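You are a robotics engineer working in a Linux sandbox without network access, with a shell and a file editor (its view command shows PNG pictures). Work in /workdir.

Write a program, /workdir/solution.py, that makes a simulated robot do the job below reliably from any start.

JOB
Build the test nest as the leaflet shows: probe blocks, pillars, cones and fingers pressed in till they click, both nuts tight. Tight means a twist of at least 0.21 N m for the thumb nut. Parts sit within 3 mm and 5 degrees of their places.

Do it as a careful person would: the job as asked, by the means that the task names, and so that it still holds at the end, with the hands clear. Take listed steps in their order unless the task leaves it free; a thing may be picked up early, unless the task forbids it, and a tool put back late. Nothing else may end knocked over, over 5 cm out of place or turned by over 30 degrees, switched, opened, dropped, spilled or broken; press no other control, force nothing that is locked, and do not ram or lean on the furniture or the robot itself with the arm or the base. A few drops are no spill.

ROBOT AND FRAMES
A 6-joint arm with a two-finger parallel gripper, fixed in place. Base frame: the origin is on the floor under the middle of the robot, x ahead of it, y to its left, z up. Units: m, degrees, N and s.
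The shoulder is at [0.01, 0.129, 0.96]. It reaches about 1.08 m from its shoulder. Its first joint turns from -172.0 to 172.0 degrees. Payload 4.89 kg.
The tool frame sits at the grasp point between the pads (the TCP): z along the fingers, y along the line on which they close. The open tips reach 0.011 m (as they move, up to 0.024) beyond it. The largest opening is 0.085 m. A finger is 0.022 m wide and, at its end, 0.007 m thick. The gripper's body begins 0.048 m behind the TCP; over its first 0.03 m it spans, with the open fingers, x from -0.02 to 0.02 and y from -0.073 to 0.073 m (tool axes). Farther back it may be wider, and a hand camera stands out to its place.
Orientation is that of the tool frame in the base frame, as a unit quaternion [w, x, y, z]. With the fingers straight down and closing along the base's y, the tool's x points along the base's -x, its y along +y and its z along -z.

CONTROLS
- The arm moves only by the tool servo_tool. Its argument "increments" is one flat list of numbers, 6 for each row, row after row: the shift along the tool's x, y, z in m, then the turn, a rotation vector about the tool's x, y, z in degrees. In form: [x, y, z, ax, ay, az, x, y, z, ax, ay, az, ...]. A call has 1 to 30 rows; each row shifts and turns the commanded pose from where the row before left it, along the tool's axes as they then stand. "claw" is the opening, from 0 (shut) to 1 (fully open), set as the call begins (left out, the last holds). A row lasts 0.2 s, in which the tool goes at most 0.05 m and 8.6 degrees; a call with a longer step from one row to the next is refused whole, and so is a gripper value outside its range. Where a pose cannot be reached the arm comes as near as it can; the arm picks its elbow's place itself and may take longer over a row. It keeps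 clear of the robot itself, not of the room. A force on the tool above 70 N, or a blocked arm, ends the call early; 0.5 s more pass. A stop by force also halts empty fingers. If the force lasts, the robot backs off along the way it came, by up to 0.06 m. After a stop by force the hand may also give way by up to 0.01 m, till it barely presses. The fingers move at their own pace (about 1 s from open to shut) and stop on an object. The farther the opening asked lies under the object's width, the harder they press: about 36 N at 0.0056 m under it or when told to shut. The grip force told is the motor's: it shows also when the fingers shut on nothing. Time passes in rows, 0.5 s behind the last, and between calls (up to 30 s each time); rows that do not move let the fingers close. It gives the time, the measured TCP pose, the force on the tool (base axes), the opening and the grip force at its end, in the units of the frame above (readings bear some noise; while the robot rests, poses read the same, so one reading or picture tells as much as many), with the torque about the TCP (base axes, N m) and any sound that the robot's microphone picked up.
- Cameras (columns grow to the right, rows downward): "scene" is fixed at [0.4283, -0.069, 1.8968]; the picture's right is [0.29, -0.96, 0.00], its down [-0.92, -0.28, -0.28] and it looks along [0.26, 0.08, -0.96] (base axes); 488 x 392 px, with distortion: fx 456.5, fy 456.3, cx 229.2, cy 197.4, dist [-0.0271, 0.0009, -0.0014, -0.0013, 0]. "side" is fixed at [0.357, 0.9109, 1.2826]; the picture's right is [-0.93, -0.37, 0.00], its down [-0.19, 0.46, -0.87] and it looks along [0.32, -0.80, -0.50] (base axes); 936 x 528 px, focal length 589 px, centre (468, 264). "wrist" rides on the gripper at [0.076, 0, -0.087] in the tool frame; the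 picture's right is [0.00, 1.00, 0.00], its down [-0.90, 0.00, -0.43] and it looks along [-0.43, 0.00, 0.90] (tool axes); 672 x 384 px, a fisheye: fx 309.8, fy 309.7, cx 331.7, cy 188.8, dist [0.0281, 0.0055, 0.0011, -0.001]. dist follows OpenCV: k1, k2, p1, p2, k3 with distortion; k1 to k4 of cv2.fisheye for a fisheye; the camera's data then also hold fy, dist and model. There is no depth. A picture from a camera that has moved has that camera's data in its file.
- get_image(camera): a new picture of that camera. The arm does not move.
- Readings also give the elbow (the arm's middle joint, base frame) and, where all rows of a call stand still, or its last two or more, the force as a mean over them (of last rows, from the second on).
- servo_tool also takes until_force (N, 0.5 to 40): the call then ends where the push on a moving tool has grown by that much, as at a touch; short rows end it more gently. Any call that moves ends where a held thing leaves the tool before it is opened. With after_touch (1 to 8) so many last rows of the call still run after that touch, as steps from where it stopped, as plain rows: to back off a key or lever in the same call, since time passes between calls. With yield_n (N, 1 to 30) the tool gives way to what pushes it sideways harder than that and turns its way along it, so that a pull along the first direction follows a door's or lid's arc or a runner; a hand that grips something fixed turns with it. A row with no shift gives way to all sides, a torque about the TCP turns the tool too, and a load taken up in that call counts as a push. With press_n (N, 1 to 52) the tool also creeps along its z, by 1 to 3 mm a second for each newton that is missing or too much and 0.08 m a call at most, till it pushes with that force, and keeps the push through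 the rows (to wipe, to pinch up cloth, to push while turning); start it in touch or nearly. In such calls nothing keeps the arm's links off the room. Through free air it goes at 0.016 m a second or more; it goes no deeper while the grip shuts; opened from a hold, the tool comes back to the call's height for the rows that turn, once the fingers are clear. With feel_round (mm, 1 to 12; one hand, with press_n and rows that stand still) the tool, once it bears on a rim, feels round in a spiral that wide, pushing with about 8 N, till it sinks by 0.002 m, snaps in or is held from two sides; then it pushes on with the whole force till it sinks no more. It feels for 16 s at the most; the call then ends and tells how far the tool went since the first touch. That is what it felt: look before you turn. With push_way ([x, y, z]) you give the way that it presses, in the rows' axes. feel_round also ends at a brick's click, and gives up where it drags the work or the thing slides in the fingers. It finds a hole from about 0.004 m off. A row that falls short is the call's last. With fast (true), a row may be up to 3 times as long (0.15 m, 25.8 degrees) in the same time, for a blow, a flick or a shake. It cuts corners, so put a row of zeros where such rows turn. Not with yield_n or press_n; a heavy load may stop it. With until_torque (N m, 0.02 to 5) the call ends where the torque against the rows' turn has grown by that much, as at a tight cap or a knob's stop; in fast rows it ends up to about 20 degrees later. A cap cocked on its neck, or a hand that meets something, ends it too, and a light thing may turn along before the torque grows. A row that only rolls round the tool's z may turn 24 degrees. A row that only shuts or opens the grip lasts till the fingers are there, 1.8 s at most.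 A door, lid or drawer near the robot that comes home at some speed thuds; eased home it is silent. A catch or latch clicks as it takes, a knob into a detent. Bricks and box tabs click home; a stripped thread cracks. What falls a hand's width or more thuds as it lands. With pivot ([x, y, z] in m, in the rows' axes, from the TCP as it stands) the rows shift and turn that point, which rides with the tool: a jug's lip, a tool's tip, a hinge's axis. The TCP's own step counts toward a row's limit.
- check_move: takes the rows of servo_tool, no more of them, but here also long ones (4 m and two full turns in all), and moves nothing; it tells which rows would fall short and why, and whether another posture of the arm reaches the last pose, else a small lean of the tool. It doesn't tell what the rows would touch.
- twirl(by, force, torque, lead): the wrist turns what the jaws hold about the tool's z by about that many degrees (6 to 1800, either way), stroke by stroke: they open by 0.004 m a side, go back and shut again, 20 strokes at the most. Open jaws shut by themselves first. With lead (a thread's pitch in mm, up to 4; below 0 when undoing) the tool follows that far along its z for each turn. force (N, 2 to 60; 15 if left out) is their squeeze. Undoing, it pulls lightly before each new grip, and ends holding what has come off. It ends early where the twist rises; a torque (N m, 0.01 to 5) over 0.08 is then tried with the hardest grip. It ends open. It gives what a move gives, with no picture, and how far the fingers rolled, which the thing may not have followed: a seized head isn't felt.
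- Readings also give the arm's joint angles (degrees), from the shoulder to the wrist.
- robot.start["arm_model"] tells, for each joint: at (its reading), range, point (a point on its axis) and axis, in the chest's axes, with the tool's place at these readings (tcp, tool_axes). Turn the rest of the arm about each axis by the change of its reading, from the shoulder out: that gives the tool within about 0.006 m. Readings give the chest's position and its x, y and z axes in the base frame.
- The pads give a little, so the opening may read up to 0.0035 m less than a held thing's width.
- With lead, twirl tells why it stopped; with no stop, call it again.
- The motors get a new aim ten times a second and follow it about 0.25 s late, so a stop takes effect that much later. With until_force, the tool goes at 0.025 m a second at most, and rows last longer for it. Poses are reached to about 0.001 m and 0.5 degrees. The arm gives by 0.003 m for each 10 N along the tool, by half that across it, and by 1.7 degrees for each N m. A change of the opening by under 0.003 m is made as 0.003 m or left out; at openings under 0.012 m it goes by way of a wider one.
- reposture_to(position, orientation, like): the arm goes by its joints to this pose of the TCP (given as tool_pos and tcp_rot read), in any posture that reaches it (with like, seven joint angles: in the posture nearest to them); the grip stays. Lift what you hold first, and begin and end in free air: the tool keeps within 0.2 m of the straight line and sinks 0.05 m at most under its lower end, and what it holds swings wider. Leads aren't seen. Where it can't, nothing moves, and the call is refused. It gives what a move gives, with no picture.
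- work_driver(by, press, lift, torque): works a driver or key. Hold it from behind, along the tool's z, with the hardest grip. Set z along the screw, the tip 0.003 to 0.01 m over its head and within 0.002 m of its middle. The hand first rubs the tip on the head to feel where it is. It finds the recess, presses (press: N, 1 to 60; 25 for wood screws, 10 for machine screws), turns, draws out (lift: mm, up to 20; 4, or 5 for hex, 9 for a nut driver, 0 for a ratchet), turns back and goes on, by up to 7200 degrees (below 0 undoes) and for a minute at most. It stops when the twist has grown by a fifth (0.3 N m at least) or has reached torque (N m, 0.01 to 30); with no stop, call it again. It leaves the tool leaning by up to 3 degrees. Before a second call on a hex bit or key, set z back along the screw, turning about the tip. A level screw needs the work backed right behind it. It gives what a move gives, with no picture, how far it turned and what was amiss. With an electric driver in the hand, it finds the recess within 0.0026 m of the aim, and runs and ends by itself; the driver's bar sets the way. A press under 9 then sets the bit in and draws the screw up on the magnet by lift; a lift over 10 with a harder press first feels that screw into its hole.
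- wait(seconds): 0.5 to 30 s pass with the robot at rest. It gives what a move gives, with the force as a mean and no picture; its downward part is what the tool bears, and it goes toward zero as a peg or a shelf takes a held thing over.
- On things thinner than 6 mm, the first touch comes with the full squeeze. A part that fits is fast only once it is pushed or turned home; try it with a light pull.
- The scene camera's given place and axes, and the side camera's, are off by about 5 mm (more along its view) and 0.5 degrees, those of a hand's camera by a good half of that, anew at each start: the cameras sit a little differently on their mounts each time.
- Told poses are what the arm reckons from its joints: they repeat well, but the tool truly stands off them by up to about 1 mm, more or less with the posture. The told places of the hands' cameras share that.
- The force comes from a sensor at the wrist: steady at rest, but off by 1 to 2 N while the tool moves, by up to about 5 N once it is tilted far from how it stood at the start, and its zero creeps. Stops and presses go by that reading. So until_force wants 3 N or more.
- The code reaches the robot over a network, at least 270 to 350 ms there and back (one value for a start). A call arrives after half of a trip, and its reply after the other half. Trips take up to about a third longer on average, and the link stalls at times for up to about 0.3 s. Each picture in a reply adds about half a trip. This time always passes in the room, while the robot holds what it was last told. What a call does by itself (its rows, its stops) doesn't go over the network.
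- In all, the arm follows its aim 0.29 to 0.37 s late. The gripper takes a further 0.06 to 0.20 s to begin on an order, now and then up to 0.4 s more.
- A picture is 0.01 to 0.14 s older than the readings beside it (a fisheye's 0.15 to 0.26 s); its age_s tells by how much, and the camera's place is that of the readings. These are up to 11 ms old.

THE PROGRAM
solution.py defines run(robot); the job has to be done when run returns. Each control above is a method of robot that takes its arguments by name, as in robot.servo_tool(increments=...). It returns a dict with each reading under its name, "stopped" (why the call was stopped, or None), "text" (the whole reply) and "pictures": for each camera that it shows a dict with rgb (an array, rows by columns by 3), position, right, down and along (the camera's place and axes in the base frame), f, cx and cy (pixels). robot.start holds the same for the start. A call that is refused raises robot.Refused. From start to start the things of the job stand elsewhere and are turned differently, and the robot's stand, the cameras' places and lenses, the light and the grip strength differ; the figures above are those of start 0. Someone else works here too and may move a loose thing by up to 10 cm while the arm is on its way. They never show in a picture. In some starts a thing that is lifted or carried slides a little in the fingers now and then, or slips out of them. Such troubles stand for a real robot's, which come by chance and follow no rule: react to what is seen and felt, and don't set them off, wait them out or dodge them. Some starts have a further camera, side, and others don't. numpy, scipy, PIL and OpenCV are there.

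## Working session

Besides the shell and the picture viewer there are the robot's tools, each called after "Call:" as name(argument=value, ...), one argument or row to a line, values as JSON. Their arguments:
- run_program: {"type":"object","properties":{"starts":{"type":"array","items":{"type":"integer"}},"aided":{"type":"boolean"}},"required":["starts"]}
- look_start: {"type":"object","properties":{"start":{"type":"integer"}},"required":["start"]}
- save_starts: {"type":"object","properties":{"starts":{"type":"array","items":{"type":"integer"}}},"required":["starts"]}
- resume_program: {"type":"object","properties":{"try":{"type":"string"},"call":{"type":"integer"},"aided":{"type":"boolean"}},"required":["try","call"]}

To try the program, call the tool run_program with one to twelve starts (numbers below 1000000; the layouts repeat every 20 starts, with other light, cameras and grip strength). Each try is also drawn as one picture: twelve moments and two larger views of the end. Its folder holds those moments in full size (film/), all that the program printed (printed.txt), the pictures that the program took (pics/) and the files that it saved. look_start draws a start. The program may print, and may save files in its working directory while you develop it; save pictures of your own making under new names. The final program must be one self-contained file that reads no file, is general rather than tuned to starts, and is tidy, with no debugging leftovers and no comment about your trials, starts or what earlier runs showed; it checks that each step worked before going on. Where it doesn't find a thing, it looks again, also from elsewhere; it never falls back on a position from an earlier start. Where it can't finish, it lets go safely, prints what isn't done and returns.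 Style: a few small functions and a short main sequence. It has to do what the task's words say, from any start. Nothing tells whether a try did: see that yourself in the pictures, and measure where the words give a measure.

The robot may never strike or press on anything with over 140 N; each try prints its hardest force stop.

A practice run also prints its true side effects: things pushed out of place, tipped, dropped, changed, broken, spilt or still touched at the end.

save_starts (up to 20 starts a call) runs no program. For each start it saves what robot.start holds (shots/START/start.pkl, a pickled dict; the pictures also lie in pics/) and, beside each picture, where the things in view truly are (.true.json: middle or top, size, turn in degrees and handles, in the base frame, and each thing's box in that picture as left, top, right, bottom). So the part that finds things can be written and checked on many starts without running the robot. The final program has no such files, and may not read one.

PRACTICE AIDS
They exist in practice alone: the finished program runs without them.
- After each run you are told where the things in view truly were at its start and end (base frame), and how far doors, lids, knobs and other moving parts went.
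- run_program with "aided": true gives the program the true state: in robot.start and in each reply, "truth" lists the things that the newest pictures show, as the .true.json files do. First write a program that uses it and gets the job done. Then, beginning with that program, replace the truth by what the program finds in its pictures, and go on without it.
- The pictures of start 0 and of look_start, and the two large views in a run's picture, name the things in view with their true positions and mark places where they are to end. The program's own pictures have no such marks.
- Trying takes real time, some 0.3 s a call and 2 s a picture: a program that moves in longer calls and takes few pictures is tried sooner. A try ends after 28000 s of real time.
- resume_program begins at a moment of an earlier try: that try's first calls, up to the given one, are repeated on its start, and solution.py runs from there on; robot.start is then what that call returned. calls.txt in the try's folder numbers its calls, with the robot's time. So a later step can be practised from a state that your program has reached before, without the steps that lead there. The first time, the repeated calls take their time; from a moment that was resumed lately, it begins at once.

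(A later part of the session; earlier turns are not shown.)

```bash
cd /workdir; cat src/e_reach.py src/f_grasp.py src/g_arm.py
```

```text
# ------------------------------------------------------------------ where the arm can go

SHOULDER = np.array([60.0, 0, 960])
UPPER_ARM, FOREARM, SIDESTEP, WRIST, HAND = 425, 392, 134, 100, 242
JOINT_SHELLS = np.array([np.r_[disc(45, -depth), disc(20, -depth)] for depth in (100, 95, 80, 70)])
NO_LOAD = np.zeros((1, 3))
JOINT_RANGES = np.array([(-167, 167), (-92, 109), (10, 161), (-63, 270), (11, 169), (-173, 173)])


def arm_plane(pan):
    """The normal of the plane that the arm bends in, and the direction in it at an angle from upright."""
    out = np.array([np.cos(pan), np.sin(pan), 0])
    return np.array([-out[1], out[0], 0]), lambda a: np.sin(a) * out + np.cos(a) * Z


def linkage(joints):
    """The tool's pose at these joint angles, and the middles of the joints from the elbow on."""
    pan, lift, elbow, bend, swing, roll = np.radians(joints)
    side, ray = arm_plane(pan)
    ahead, up = ray(lift + elbow - bend + np.pi / 2), ray(lift + elbow - bend)
    chain = SHOULDER + np.cumsum([UPPER_ARM * ray(lift), FOREARM * ray(lift + elbow), SIDESTEP * side, WRIST * ahead], 0)
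    z = np.cos(swing) * side - np.sin(swing) * up
    x = -np.cos(roll) * ahead - np.sin(roll) * np.cross(z, ahead)
    return pose(np.c_[x, np.cross(z, x), z], chain[-1] + HAND * z), chain


def joints_for(T):
    """The joint angles for a tool pose, elbow up."""
    x, z = T[:3, 0], T[:3, 2]
    wrist = T[:3, 3] - HAND * z - SHOULDER
    pan = np.arctan2(wrist[1], wrist[0]) - np.arcsin(min(SIDESTEP / np.hypot(*wrist[:2]), 1))
    side, ray = arm_plane(pan)
    pitch = np.arctan2(-z @ ray(np.pi / 2), -z[2])
    ahead = ray(pitch + np.pi / 2)
    far, high = (wrist - WRIST * ahead) @ np.c_[ray(np.pi / 2), Z]
    elbow = np.arccos(np.clip((far ** 2 + high ** 2 - UPPER_ARM ** 2 - FOREARM ** 2) / (2 * UPPER_ARM * FOREARM), -1, 1))
    lift = np.arctan2(far, high) - np.arctan2(FOREARM * np.sin(elbow), UPPER_ARM + FOREARM * np.cos(elbow))
    return np.degrees([pan, lift, elbow, lift + elbow - pitch, np.arccos(np.clip(z @ side, -1, 1)),
                       np.arctan2(-x @ np.cross(z, ahead), -x @ ahead)])


def in_reach(T, spare=0):
    joints = joints_for(T)
    return ((joints > JOINT_RANGES[:, 0] + spare) & (joints < JOINT_RANGES[:, 1] - spare)).all()


def raised(T, height):
    return shift(z=height) @ T


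def steps(A, B, length):
    """Poses on the straight way from A to B, at most that far apart."""
    way = between(A, B)
    count = int(max(norm(way[:3]) / length, norm(way[3:]) / 8)) + 1
    return [A @ twist(way * (i + 1) / count) for i in range(count)]


def swing(A, B, length, straight):
    """Poses on the way from A to B, at most that far apart, turned as if all joints turned evenly.

    The tool goes straight, or else along the arc that those joints give.
    """
    first, last = joints_for(A), joints_for(B)
    count = int(abs(last - first).max() * 6 / length) // 2 + 1
    while True:
        poses = [linkage(joints)[0] for joints in np.linspace(first, last, count + 1)[1:]]
        if straight:
            poses = [pose(T[:3, :3], place) for T, place in zip(poses, np.linspace(A[:3, 3], B[:3, 3], count + 1)[1:])]
        ways = np.array([between(*pair) for pair in zip([A] + poses, poses)])
        excess = max(norm(ways[:, :3], axis=1).max() / length, norm(ways[:, 3:], axis=1).max() / min(length / 3.5, 8))
        if excess <= 1:
            return poses
        count = int(count * excess) + 1


def is_clear(ground, T, opening, spread):
    """Whether the arm reaches a pose and stands free in it, the finger pads by that much to all sides."""
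    if not in_reach(T):
        return False
    pads, links, body = hand_points(round(opening))
    return (ground.clearance(placed(T, pads), spread) > -1.5 and ground.clearance(placed(T, links), spread + 3) > 2
            and ground.clearance(placed(T, body), 15) > 4
            and ground.clearance((linkage(joints_for(T))[1][:, None] + JOINT_SHELLS).reshape(-1, 3), 25) > 0)


def is_roomy(ground, T, opening, load):
    """Whether the hand and its load can pass through a pose with room to spare."""
    return in_reach(T) and is_clear(ground, raised(T, -15), opening, 12) and ground.clearance(placed(T, load), 12) > 15


def exits(ground, T, opening, load):
    """Poses with room to spare that a straight line leads to from T, the nearest first."""
    inward = unit((SHOULDER - T[:3, 3]) * (1, 1, 0))
    for rise, pulls in [(r, (0, r / 2, r)) for r in (0, 25, 50, 80, 120, 170, 230)] + [(200, (200,))]:
        for pull in pulls:
            U = shift(*inward * pull + Z * rise) @ T
            if in_reach(U) and (not pull or all(is_clear(ground, P, opening, 2) and ground.clearance(placed(P, load), 2) > 0
                                                for P in steps(T, U, 10))):
                if is_roomy(ground, U, opening, load):
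                    yield U
                break


def route(ground, start, goal, opening, load):
    """Poses that lead from start to goal and clear everything, or None. A load goes slowly and, if it can, straight."""
    pairs = product(exits(ground, start, opening, load), exits(ground, goal, opening, load))
    pairs = sorted(pairs, key=lambda pair: norm(pair[0] - start) + norm(pair[1] - goal))
    pace, manners = (47, [False]) if load is NO_LOAD else (20, [True, False])
    for straight, (A, B) in product(manners, pairs):
        if all(is_roomy(ground, T, opening, load) for T in swing(A, B, 20, straight)):
            return steps(start, A, pace) + swing(A, B, pace, straight) + steps(B, goal, min(pace, 30))
    return None


# ------------------------------------------------------------------ choosing a grasp

DOWN = turn(Y, 180)
TILTS = [side * tilt for tilt in (5, 10, 15, 20, 30, 40, 50, 60) for side in (1, -1)] + [0]


@dataclass
class Grasp:
    hold: np.ndarray   # the tool's pose in the thing's frame
    width: float
    worth: float
    short: float = 0   # how far over its place the thing has to be let go
    rough: bool = False  # the thing may turn as the fingers close
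    spread: int = 5    # the room that the pads have around them

    @property
    def opening(self):
        return self.width + (7 if self.spread > 1 else 4.5)

    def pads(self, T):
        """Where the open finger tips are when the thing is at pose T."""
        return placed(T @ self.hold, [(0, side * (self.opening / 2 + 3), tip(self.opening)) for side in (-1, 1)])


def pinches(thing):
    """Where two fingers can close on a thing, in its frame: (direction, width, points of contact midway)."""
    kind, up = thing.kind, thing.pose[2, :3]
    low, high = kind.solids[0].min(axis=0), kind.solids[0].max(axis=0)
    if is_round(kind):
        line = np.arange(0.5, kind.solids[0][20, 2])[:, None] * Z
        ways = [turn(Z, yaw)[:3, 0] for yaw in range(0, 180, 15)] if abs(up[2]) > 0.9 else [unit(np.cross(Z, up))]
        found = [(way, high[0] - low[0], line) for way in ways]
    else:
        grid = [np.arange(a + 1.5, b, 3) for a, b in zip(low, high)]
        found = [(way, high[k] - low[k], np.array(list(product(*grid[:k], [kind.middle[k]], *grid[k + 1:]))))
                 for k, way in enumerate((X, Y, Z)[:2 + (kind is BAR)])]
    if kind.pegs:
        ends = np.repeat([(x, 0, (kind.top - kind.peg_length) / 2) for x in kind.pegs], 8, axis=0)
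        found.append((Z, kind.top + kind.peg_length, ends))
    return [(way, width, contact) for way, width, contact in found if abs(way @ up) < 0.55 and width < 60]


def rough_pinches(thing):
    """Pinches for a round thing that lies hemmed in: askew, or by the ends of its body, above the peg."""
    kind, up = thing.kind, thing.pose[2, :3]
    if not is_round(kind) or abs(up[2]) > 0.5:
        return
    corners, length = np.concatenate(kind.solids), kind.solids[0][20, 2]
    across = unit(np.cross(Z, up)), np.linspace(1, length - 1, 6), 30
    lengthwise = Z, np.repeat([-kind.peg_length, kind.top], 3), 24
    for (way, stretch, most), share in product((across, lengthwise), (-1, -0.5, 0.5, 1)):
        askew, contact = placed(turn(up, share * most), way), stretch[:, None] * Z
        low, high = (corners @ askew).min(), (corners @ askew).max()
        if high - low < 60:
            yield askew, high - low, contact + askew * ((low + high) / 2 - contact.mean(axis=0) @ askew)
    if kind is PILLAR:
        yield Z, length, np.tile(kind.middle + 5.3 * up, (6, 1))


def plate_grasps(kind):
    (x, y, z), yaw, width, short = kind.hold
    for tilt, flip in product((0, 8, -8, 15, -15), (0, 180)):
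        frame = shift(x, y, z) @ turn(Z, yaw + flip) @ DOWN @ turn(Y, tilt)
        yield Grasp(frame @ shift(z=-tip(width) - 11 * np.sin(np.radians(abs(tilt)))), width, 1 - abs(tilt) / 30, short)


def grasps(thing, goal_up, margin, steepest, rough):
    """Ways to hold a thing that is to be set down with its direction goal_up pointing up.

    The pads stay clear of what it rests on now, and by margin of what it will rest on.
    The hand then leans by no more than steepest.
    """
    up, body = thing.pose[2, :3], thing.kind.solids[0]
    floors = [(up, (body @ up).min() + 0.5), (goal_up, (body @ goal_up).min() + margin)]
    for (across, width, contact), tilt in product((rough_pinches if rough else pinches)(thing), TILTS):
        above_peg = rough and across is Z
        down = unit((up @ across) * across - up)
        frame = pose(np.c_[np.cross(across, down), across, down], contact.mean(axis=0)) @ turn(Y, tilt)
        slant = angle(-frame[:3, 2], goal_up)
        x, _, z = placed(inv(frame), contact).T
        for offset in () if slant > steepest else range(-8, 9) if steepest > 30 else (0,):
            corners = placed(frame, tile(22, width + 13, 0, offset))
            depths = [((corners @ n).min() - level) / -(frame[:3, 2] @ n) for n, level in floors]
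            deepest = min(*depths, z.min() + (2 - 11 * abs(np.sin(np.radians(tilt))) if above_peg else 20))
            for depth in deepest - np.array([0, 2.5, 5, 8]):
                firmness = min(np.clip(np.minimum(11 - abs(x - offset), depth - z) / 2, 0, 1).sum() / 12, 1)
                short = max(0.5 - margin - (depths[1] - depth) * np.cos(np.radians(slant)), 0)
                worth = firmness - (tilt ** 2 + slant ** 2) / 30000 - (abs(offset) / 2 + deepest - depth + 3 * short) / 100
                for flip in (0, 180) if firmness > 0.25 else ():
                    yield Grasp(frame @ shift(offset, 0, depth - tip(width)) @ turn(Z, flip), width, worth, short, rough)


def backed_off(T, distance):
    """A tool pose drawn back upward, square to the line on which the fingers close."""
    return shift(*unit(Z - T[2, 1] * T[:3, 1]) * distance) @ T


def is_workable(ground, T, grasp, spread, rise):
    return (in_reach(T, 2) and is_clear(ground, T, grasp.opening, spread) and is_clear(ground, T, grasp.width, 1)
            and all(is_clear(ground, backed_off(T, d), grasp.opening, spread) for d in (10, 28, max(rise, 45) + 5)))


def choose_grasp(thing, goals, ground, candidates, rise):
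    """The best grasp that can take a thing and bring it to one of these poses: (grasp, goal), or None."""
    candidates = [replace(grasp, spread=spread, worth=grasp.worth - cost)
                  for grasp in candidates for spread, cost in ((5, 0), (3, 0.1), (1, 0.3))]
    dead_ends = Counter()
    for grasp in sorted(candidates, key=lambda grasp: -grasp.worth) if goals else ():
        taking, attitude = thing.pose @ grasp.hold, tuple(grasp.hold[:3, :3].round(2).ravel())
        if dead_ends[attitude] >= 4 or not is_workable(ground, taking, grasp, grasp.spread, 45):
            continue
        for spread in (8, 2):
            open_to = [goal for goal in goals
                       if is_workable(ground, raised(goal @ grasp.hold, grasp.short), grasp, spread, rise)]
            if open_to:
                return grasp, min(open_to, key=lambda goal: strain(goal @ grasp.hold, taking))
        dead_ends[attitude] += 1
    return None


def strain(T, other, travel=0.3):
    """How far the joints at a pose are from an easy posture, and from those at another pose."""
    joints = joints_for(T)
    return norm((joints - (0, 0, 80, 0, 90, 0)) * (0, 0, 1, 0, 1, 0.3)) + travel * norm(joints - joints_for(other))


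# ------------------------------------------------------------------ moving the arm

NUT_PITCH, NUT_TORQUE = 1.25, 0.3


class Setback(Exception):
    """Something went otherwise than planned."""


class Unfinished(Exception):
    """The job cannot be brought any further."""


class Arm:
    def __init__(self, robot):
        self.robot = robot
        self.read(robot.start)

    def read(self, reply):
        w, x, y, z = reply['tcp_rot']
        self.pose = pose(Rotation.from_quat([x, y, z, w]).as_matrix(), 1000 * np.array(reply['tool_pos']))
        self.opening, self.stopped, self.text = 1000 * reply['opening'], reply['stopped'], reply['text']
        self.fell_short = 'out of reach' in self.text
        self.is_empty, self.down = self.opening < 4, (-self.pose[2, :3]).tolist()

    def call(self, control, **arguments):
        try:
            reply = getattr(self.robot, control)(**arguments)
        except self.robot.Refused as refusal:
            raise Setback(f'{control} was refused: {refusal}')
        self.read(reply)
        return reply

    def follow(self, poses, **options):
        """Pass through these poses. Tells whether the arm got to the end without a stop."""
        rows = [between(A, B) / (1000, 1000, 1000, 1, 1, 1) for A, B in zip([self.pose] + poses, poses)]
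        for i in range(0, len(rows), 30):
            self.call('servo_tool', increments=np.ravel(rows[i:i + 30]).tolist(), **options)
            if self.stopped or self.fell_short:
                return False
        return True

    def travel(self, poses):
        if not self.follow(poses):
            raise Setback(f'the arm was stopped on its way: {self.stopped or "out of reach"}')

    def move(self, T):
        self.travel(steps(self.pose, T, 20))

    def feel_to(self, T, force=5, pace=3):
        """Move gently to a pose, or until something is touched. Tells whether something was."""
        return not self.follow(steps(self.pose, T, pace), until_force=force)

    def press(self, force, feel=4):
        """Press straight down, feeling round for the hole. Tells whether it clicked."""
        self.call('servo_tool', increments=[0.0] * 12, press_n=force, push_way=self.down, feel_round=feel)
        return 'snap' in self.text or 'click' in self.text

    def wiggle(self, radius):
        """Circle while pressing down lightly. Unlike feeling round, this keeps the hand from tipping."""
        circle = [placed(turn(Z, 60 * i), X * radius * min(i / 8, 1, (18 - i) / 3)) for i in range(1, 19)]
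        self.follow([shift(*place) @ self.pose for place in circle], press_n=4, push_way=self.down)

    def twirl(self, by):
        """Turn a nut along its thread. Tells how far it went, and whether it has become tight."""
        reply = self.call('twirl', by=by, force=20, torque=NUT_TORQUE, lead=np.sign(by) * NUT_PITCH)
        return reply['fingers rolled'], 'rose to the torque' in self.text

    def grip(self, opening):
        self.call('servo_tool', increments=[0.0] * 18, claw=min(opening / 85, 1))
```

```bash
cd /workdir; cat src/h_cell.py src/z_main.py
```

```text
# ------------------------------------------------------------------ knowing where things are

SURE = 0.63  # the agreement from which on a small thing counts as seen
UNSEEN = Thing(Kind('all that may stand there', [box(900, 1600, 0, 125, 700), np.r_[
    tile(400, 1600, 0, 960), tile(250, 1600, 260, 1035)]], []), [], shift(z=TABLE))


def camera_poses(target, distance):
    """Tool poses that turn the camera on a point, in groups from straight above to well aslant."""
    bearing = np.degrees(np.arctan2(target[1], target[0]))
    for lean, sides in ((0, (0,)), (12, (0,)), (24, (0, 60, -60)), (36, (0, 60, -60))):
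        yield [shift(*target) @ turn(Z, bearing + side) @ turn(Y, -lean) @ turn(Z, yaw) @ turn(X, 180)
               @ shift(z=-distance) @ turn(X, -8) @ inv(CAMERA) for side in sides for yaw in range(0, 360, 30)]


def dark_clutter(views, things):
    """Points on the rests and trays that stand among the known things."""
    image, places = mosaic(views, Ground([]), 14, 3)
    dark = ndimage.binary_opening(image.max(axis=2) < 0.55, np.ones((3, 3)))
    return places[dark & (Ground(things).at(places, 20) < TABLE + 1)]


class Cell:
    """The arm, its camera, and what is known of the things on the table."""

    def __init__(self, robot):
        self.arm, self.lens = Arm(robot), Lens()
        self.things, self.hints, self.clutter = [], [], ()
        self.misses = []  # where finger tips came down in vain
        self.held = None  # the thing in the hand, its pose in the tool's frame

    def one(self, kind):
        return max((thing for thing in self.things if thing.kind is kind), key=lambda thing: thing.seated)

    def seated(self, kind):
        return sum(thing.seated for thing in self.things if thing.kind is kind)

    def ground(self, without=None):
        return Ground([thing for thing in self.things if thing is not without], self.clutter)

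    def tops(self, without=None):
        """The ground that small things may rest on."""
        return Ground([thing for thing in self.things if thing.kind.large and thing.kind is not LEAFLET
                       and thing is not without])

    def go(self, goal, ground):
        """Bring the tool to a pose by a way that clears everything."""
        arm, held = self.arm, self.held
        load = placed(held.pose, surface(held.kind.solids, 10)) if held else NO_LOAD
        poses = route(ground, arm.pose, goal, arm.opening, load)
        if poses is None:
            raise Setback('no free way leads there')
        arm.travel([B for A, B in zip([arm.pose] + poses, poses) if not np.allclose(A, B)] + [goal])

    def picture(self):
        return View(self.arm.robot.get_image(camera='wrist')['pictures']['wrist'], self.lens, self.arm.opening)

    def look(self, target, distance, ground, sides=(0,)):
        """Pictures of a point from as nearly above as the arm can, moved sideways by each of sides."""
        arm, mark = self.arm, np.array([[*target[:2], max(target[2] + 12, ground.at(target))]])
        for group in camera_poses(target, distance):
            for T in sorted(filter(in_reach, group), key=lambda T: strain(T, arm.pose, 1)):
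                stops = [T @ shift(y=side) for side in sides]
                if all(in_reach(U, 2) and is_roomy(ground, U, arm.opening, NO_LOAD)
                       and ground.in_sight(mark, placed(U, CAMERA[:3, 3]))[0] for U in stops):
                    views = []
                    for U in stops:
                        self.go(U, ground)
                        views.append(self.picture())
                    return views
        return self.look(target, distance + 40, ground, sides) if distance < 400 else []

    def scan(self, stagger):
        """Pictures of the whole table."""
        self.arm.grip(0)
        ground, views, way = Ground(self.things + [UNSEEN]), [], -1 if self.arm.pose[1, 3] > 0 else 1
        for x in (450, 630, 810):
            for y in range(-520, 560, 210)[::way]:
                views += self.look(np.array([x + stagger / 2, y + stagger, TABLE]), 330, ground)
            way = -way
        tint = np.median([np.percentile(view.rgb[40:230, 100:570], 70, axis=(0, 1)) for view in views], axis=0)
        self.lens.tint = tint / tint.mean()
        return views

    def take_stock(self, views, kinds):
        """Find all loose things of these kinds anew in pictures of the whole table."""
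        self.things = [thing for thing in self.things if thing.seated or thing.kind not in kinds]
        self.hints = [hint for hint in self.hints if hint.kind not in kinds]
        ground, mosaics = Ground([]) if kinds[0].large else self.tops(), {}
        for kind in kinds:
            missing = kind.count - sum(thing.kind is kind for thing in self.things)
            found = search(kind, views, self.things, ground, mosaics)[:missing + 4] if missing else []
            sure = [thing for thing in found[:missing] if thing.score > (0.65 if kind is LEAFLET else 0.44)]
            if missing and not sure and kind in FIXTURES:
                raise Setback(f'the {kind.name} was not found')
            self.things += sure
            self.hints += [thing for thing in found[len(sure):] if thing.score > 0.25]

    def survey(self, stagger=0):
        views = self.scan(stagger)
        if not self.lens.calibrated:
            self.take_stock(views, FIXTURES)
            self.calibrate()
        self.take_stock(views, LARGE_KINDS)
        for kind in FIXTURES:
            self.one(kind).seated = True
        self.take_stock(views, SMALL_KINDS)
        self.clutter = dark_clutter(views, self.things)

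    def look_around(self, thing):
        """Pictures of a thing from all sides."""
        self.arm.grip(0)
        ground, views = self.ground(), []
        above = [T for distance, lean, first in ((230, 0, 0), (300, 2, 1))
                 for T in list(camera_poses(thing.middle, distance))[lean][first:12:3]
                 if in_reach(T, 2) and is_roomy(ground, T, self.arm.opening, NO_LOAD)]
        for T in sorted(above, key=lambda T: joints_for(T)[5]):
            self.go(T, ground)
            views.append(self.picture())
        return views

    def calibrate(self):
        """Learn how the camera sits on its mount, from pictures of the base."""
        base = self.one(BASE)
        nearer = base.pose[2, 3] - TABLE - base.kind.stances[0].rest[2, 3]
        base.pose = raised(base.pose, -nearer)
        views, body, holes = self.look_around(base), base.marks[:1], base.marks[1:]
        self.lens.mount = shift(z=nearer)
        T = fit(body, base.pose, views, (10, 10, 0, 0, 0, 5), 10, mount_slack=(3, 3, 0, 0.1, 0.1, 0.1))
        for reach in (4, 2, 2):
            T = fit(holes, T, views, (3, 3, 0, 0, 0, 1), reach, mount_slack=(3, 3, 3, 0.4, 0.4, 0.4))
            T = max(T, T @ turn(Z, 180), key=lambda T: agreement(holes, T, views))
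        if agreement(holes, T, views) < 0.5:
            self.lens.mount = np.eye(4)
            raise Setback('the holes of the base were not made out')
        base.pose, base.seated, self.lens.calibrated = T, True, True

    def inspect(self, thing, least=SURE, chase=True):
        """Look closely where a thing was seen. Gives the thing as it is now, or None if it is gone."""
        large = thing.kind.large
        self.arm.grip(0)
        views = self.look(thing.middle, 240 if large else 175, self.ground(), (-45, 45) if large else (-35, 35))
        self.track_holder(views)
        self.things = [other for other in self.things if other is not thing]
        self.hints = [hint for hint in self.hints if hint is not thing]
        if not views:
            return None
        tops, least = self.tops(), least - 0.15 * large
        found = identify(thing, views, tops, 9)
        if found.score < 0.75 - 0.2 * large:
            nearby = search(thing.kind, views, self.things, Ground([]) if large else tops, {})[:2]
            found = max([found] + [identify(other, views, tops, 3) for other in nearby], key=lambda other: other.score)
        if found.score < least - 0.1 or any(is_same_place(found, other) for other in self.things):
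            return None
        self.things.append(found)
        if chase and norm(found.middle - thing.middle) > 30:
            return self.inspect(found, least, False)
        if found.score < least:
            self.hints.append(self.things.pop())
            return None
        self.review_neighbours(found, views, tops)
        return found

    def review_neighbours(self, thing, views, tops):
        for other in self.things:
            if other is not thing and not other.kind.large and not other.seated and norm(other.middle - thing.middle) < 70:
                fresh = identify(other, views, tops, 4.5)
                if fresh.score > SURE and not is_same_place(fresh, thing):
                    other.marks, other.pose, other.score = fresh.marks, fresh.pose, fresh.score

    def slid(self, host, T):
        """Note that the holder or the base has slid to a pose, with all that sits on it."""
        change = T @ inv(host.pose)
        for thing in [thing for thing in self.things if covers(host, thing.middle) and thing.middle[2] > TABLE + 7]:
            thing.pose = change @ thing.pose

    def track_holder(self, views):
        holder = self.one(HOLDER)
        if any(norm((view.pose[:3, 3] - holder.middle)[:2]) < 180 for view in views):
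            ground = self.ground(holder)
            seen = refined(holder, views, ground)
            if seen.score > max(0.6, agreement(holder.marks, holder.pose, views, ground) + 0.15):
                self.slid(holder, seen.pose)

    def track_nest(self):
        """Look from all sides whether the base has slid. Once the carrier plate hides it, go by that."""
        base = self.one(BASE)
        shown = [self.one(CARRIER)] if self.seated(CARRIER) else [base] + [t for t in self.things if t.seated and t.kind.pegs]
        marks = [(shade, placed(inv(base.pose) @ thing.pose, shape)) for thing in shown for shade, shape in thing.marks]
        views = self.look_around(shown[0])
        seen = views and match([Thing(BASE, marks, base.pose @ turn(Z, yaw)) for yaw in range(-12, 13, 3)], views, 30)
        if seen and seen.score > max(0.2, 1.2 * agreement(marks, base.pose, views)):
            self.slid(base, seen.pose)

    def missed(self, thing):
        """How often the fingers have tried in vain to take a thing where it is."""
        return sum(norm(miss - thing.middle) < 30 for miss in self.misses) // 2

    def loose(self, kind):
        """Loose things of a kind as they were last seen, the handiest first, and then what else may be one."""
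        things = [thing for thing in self.things if thing.kind is kind and not thing.seated]
        things.sort(key=lambda thing: -thing.score - (abs(thing.pose[2, 2]) > 0.9) - covers(self.one(BASE), thing.middle))
        hints = [hint for hint in self.hints if hint.kind is kind]
        return sorted(things + hints, key=self.missed)


# ------------------------------------------------------------------ the job

STEPS = ([(RED, BASE, shift(-40, 18) @ turn(Z, 90)), (YELLOW, BASE, shift(34, 22)), (BLUE, BASE, shift(0, -28))]
         + [(PILLAR, BASE, shift(*p)) for p in PILLAR_HOLES] + [(CARRIER, BASE, shift(z=25))]
         + [(CONE, CARRIER, shift(*p, 8)) for p in CONE_HOLES] + [(BOARD, CARRIER, shift(z=8))]
         + [(SLEEVE, BASE, shift(*p, 33)) for p in RODS] + [(BAR, BASE, shift(z=73))]
         + [(NUT, BASE, shift(*p, 85)) for p in RODS] + [(FINGER, BAR, shift(*p, 12)) for p in FINGER_HOLES])


def plan_room(cell, thing):
    """A move that takes away a loose neighbour of a thing, or None."""
    for other in list(cell.things):
        if other is not thing and not other.kind.large and not other.seated and covers(thing, other.middle, 35):
            other = cell.inspect(other)
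            if other and is_upright(other):
                move = plan_standing(cell, other)
            else:
                move = other and (plan_laying(cell, other) or plan_standing(cell, other) or plan_laying(cell, other, True))
            if move:
                return move
    return None


def choose_move(cell, thing, host, seat):
    """The next move for a part, or for a neighbour that keeps the fingers from taking it well."""
    move, was_missed = plan_next(cell, thing, host, seat), cell.missed(thing) % 2
    if move and not was_missed and (move.grasp.worth > FIRM or covers(cell.one(HOLDER), thing.middle, -20)):
        return move
    room = plan_room(cell, thing)
    return room if room and was_missed else best_of([room, plan_next(cell, thing, host, seat)])


def advance(cell, kind, host, seat):
    """Look for a part of a kind, all over the table if need be, and bring it one move nearer to its seat."""
    for stagger, least in ((None, SURE), (50, SURE), (-50, SURE - 0.07), (0, SURE - 0.14)):
        if stagger is not None:
            cell.survey(stagger)
        for thing in cell.loose(kind):
            thing = cell.inspect(thing, least)
            if not thing:
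                continue
            if not kind.pegs and kind is not NUT and sits_at(thing, cell.one(host).pose @ seat):
                thing.pose, thing.seated = cell.one(host).pose @ seat, True
                return
            move = choose_move(cell, thing, host, seat)
            if move:
                return carry_out(cell, move)
    raise Unfinished(f'no {kind.name} can be taken')


def install(cell, kind, host, seat):
    """Move parts until one more of a kind sits in the nest."""
    before, in_doubt = cell.seated(kind), kind in (CARRIER, BAR, NUT, FINGER)
    for _ in range(16):
        try:
            if in_doubt:
                cell.track_nest()
            advance(cell, kind, host, seat)
            in_doubt = False
        except Setback as setback:
            print(f'Trying again: {setback}.')
            in_doubt = True
        if cell.seated(kind) > before:
            return
    raise Unfinished(f'the {kind.name} could not be fitted')


def find_things(cell):
    for stagger in (0, 50, -50, 25, -25):
        try:
            return cell.survey(stagger)
        except Setback as setback:
            print(f'Looking again: {setback}.')
    raise Unfinished('the base, the holder and the leaflet were not all found')


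def run(robot):
    cell, done = Cell(robot), 0
    try:
        find_things(cell)
        for step in STEPS:
            install(cell, *step)
            done += 1
        print('The test nest is built.')
    except Unfinished as reason:
        print(f'Stopped: {reason}. Not fitted: {", ".join(kind.name for kind, _, _ in STEPS[done:])}.')
    with suppress(Setback):
        cell.arm.move(raised(cell.arm.pose, 80))
```

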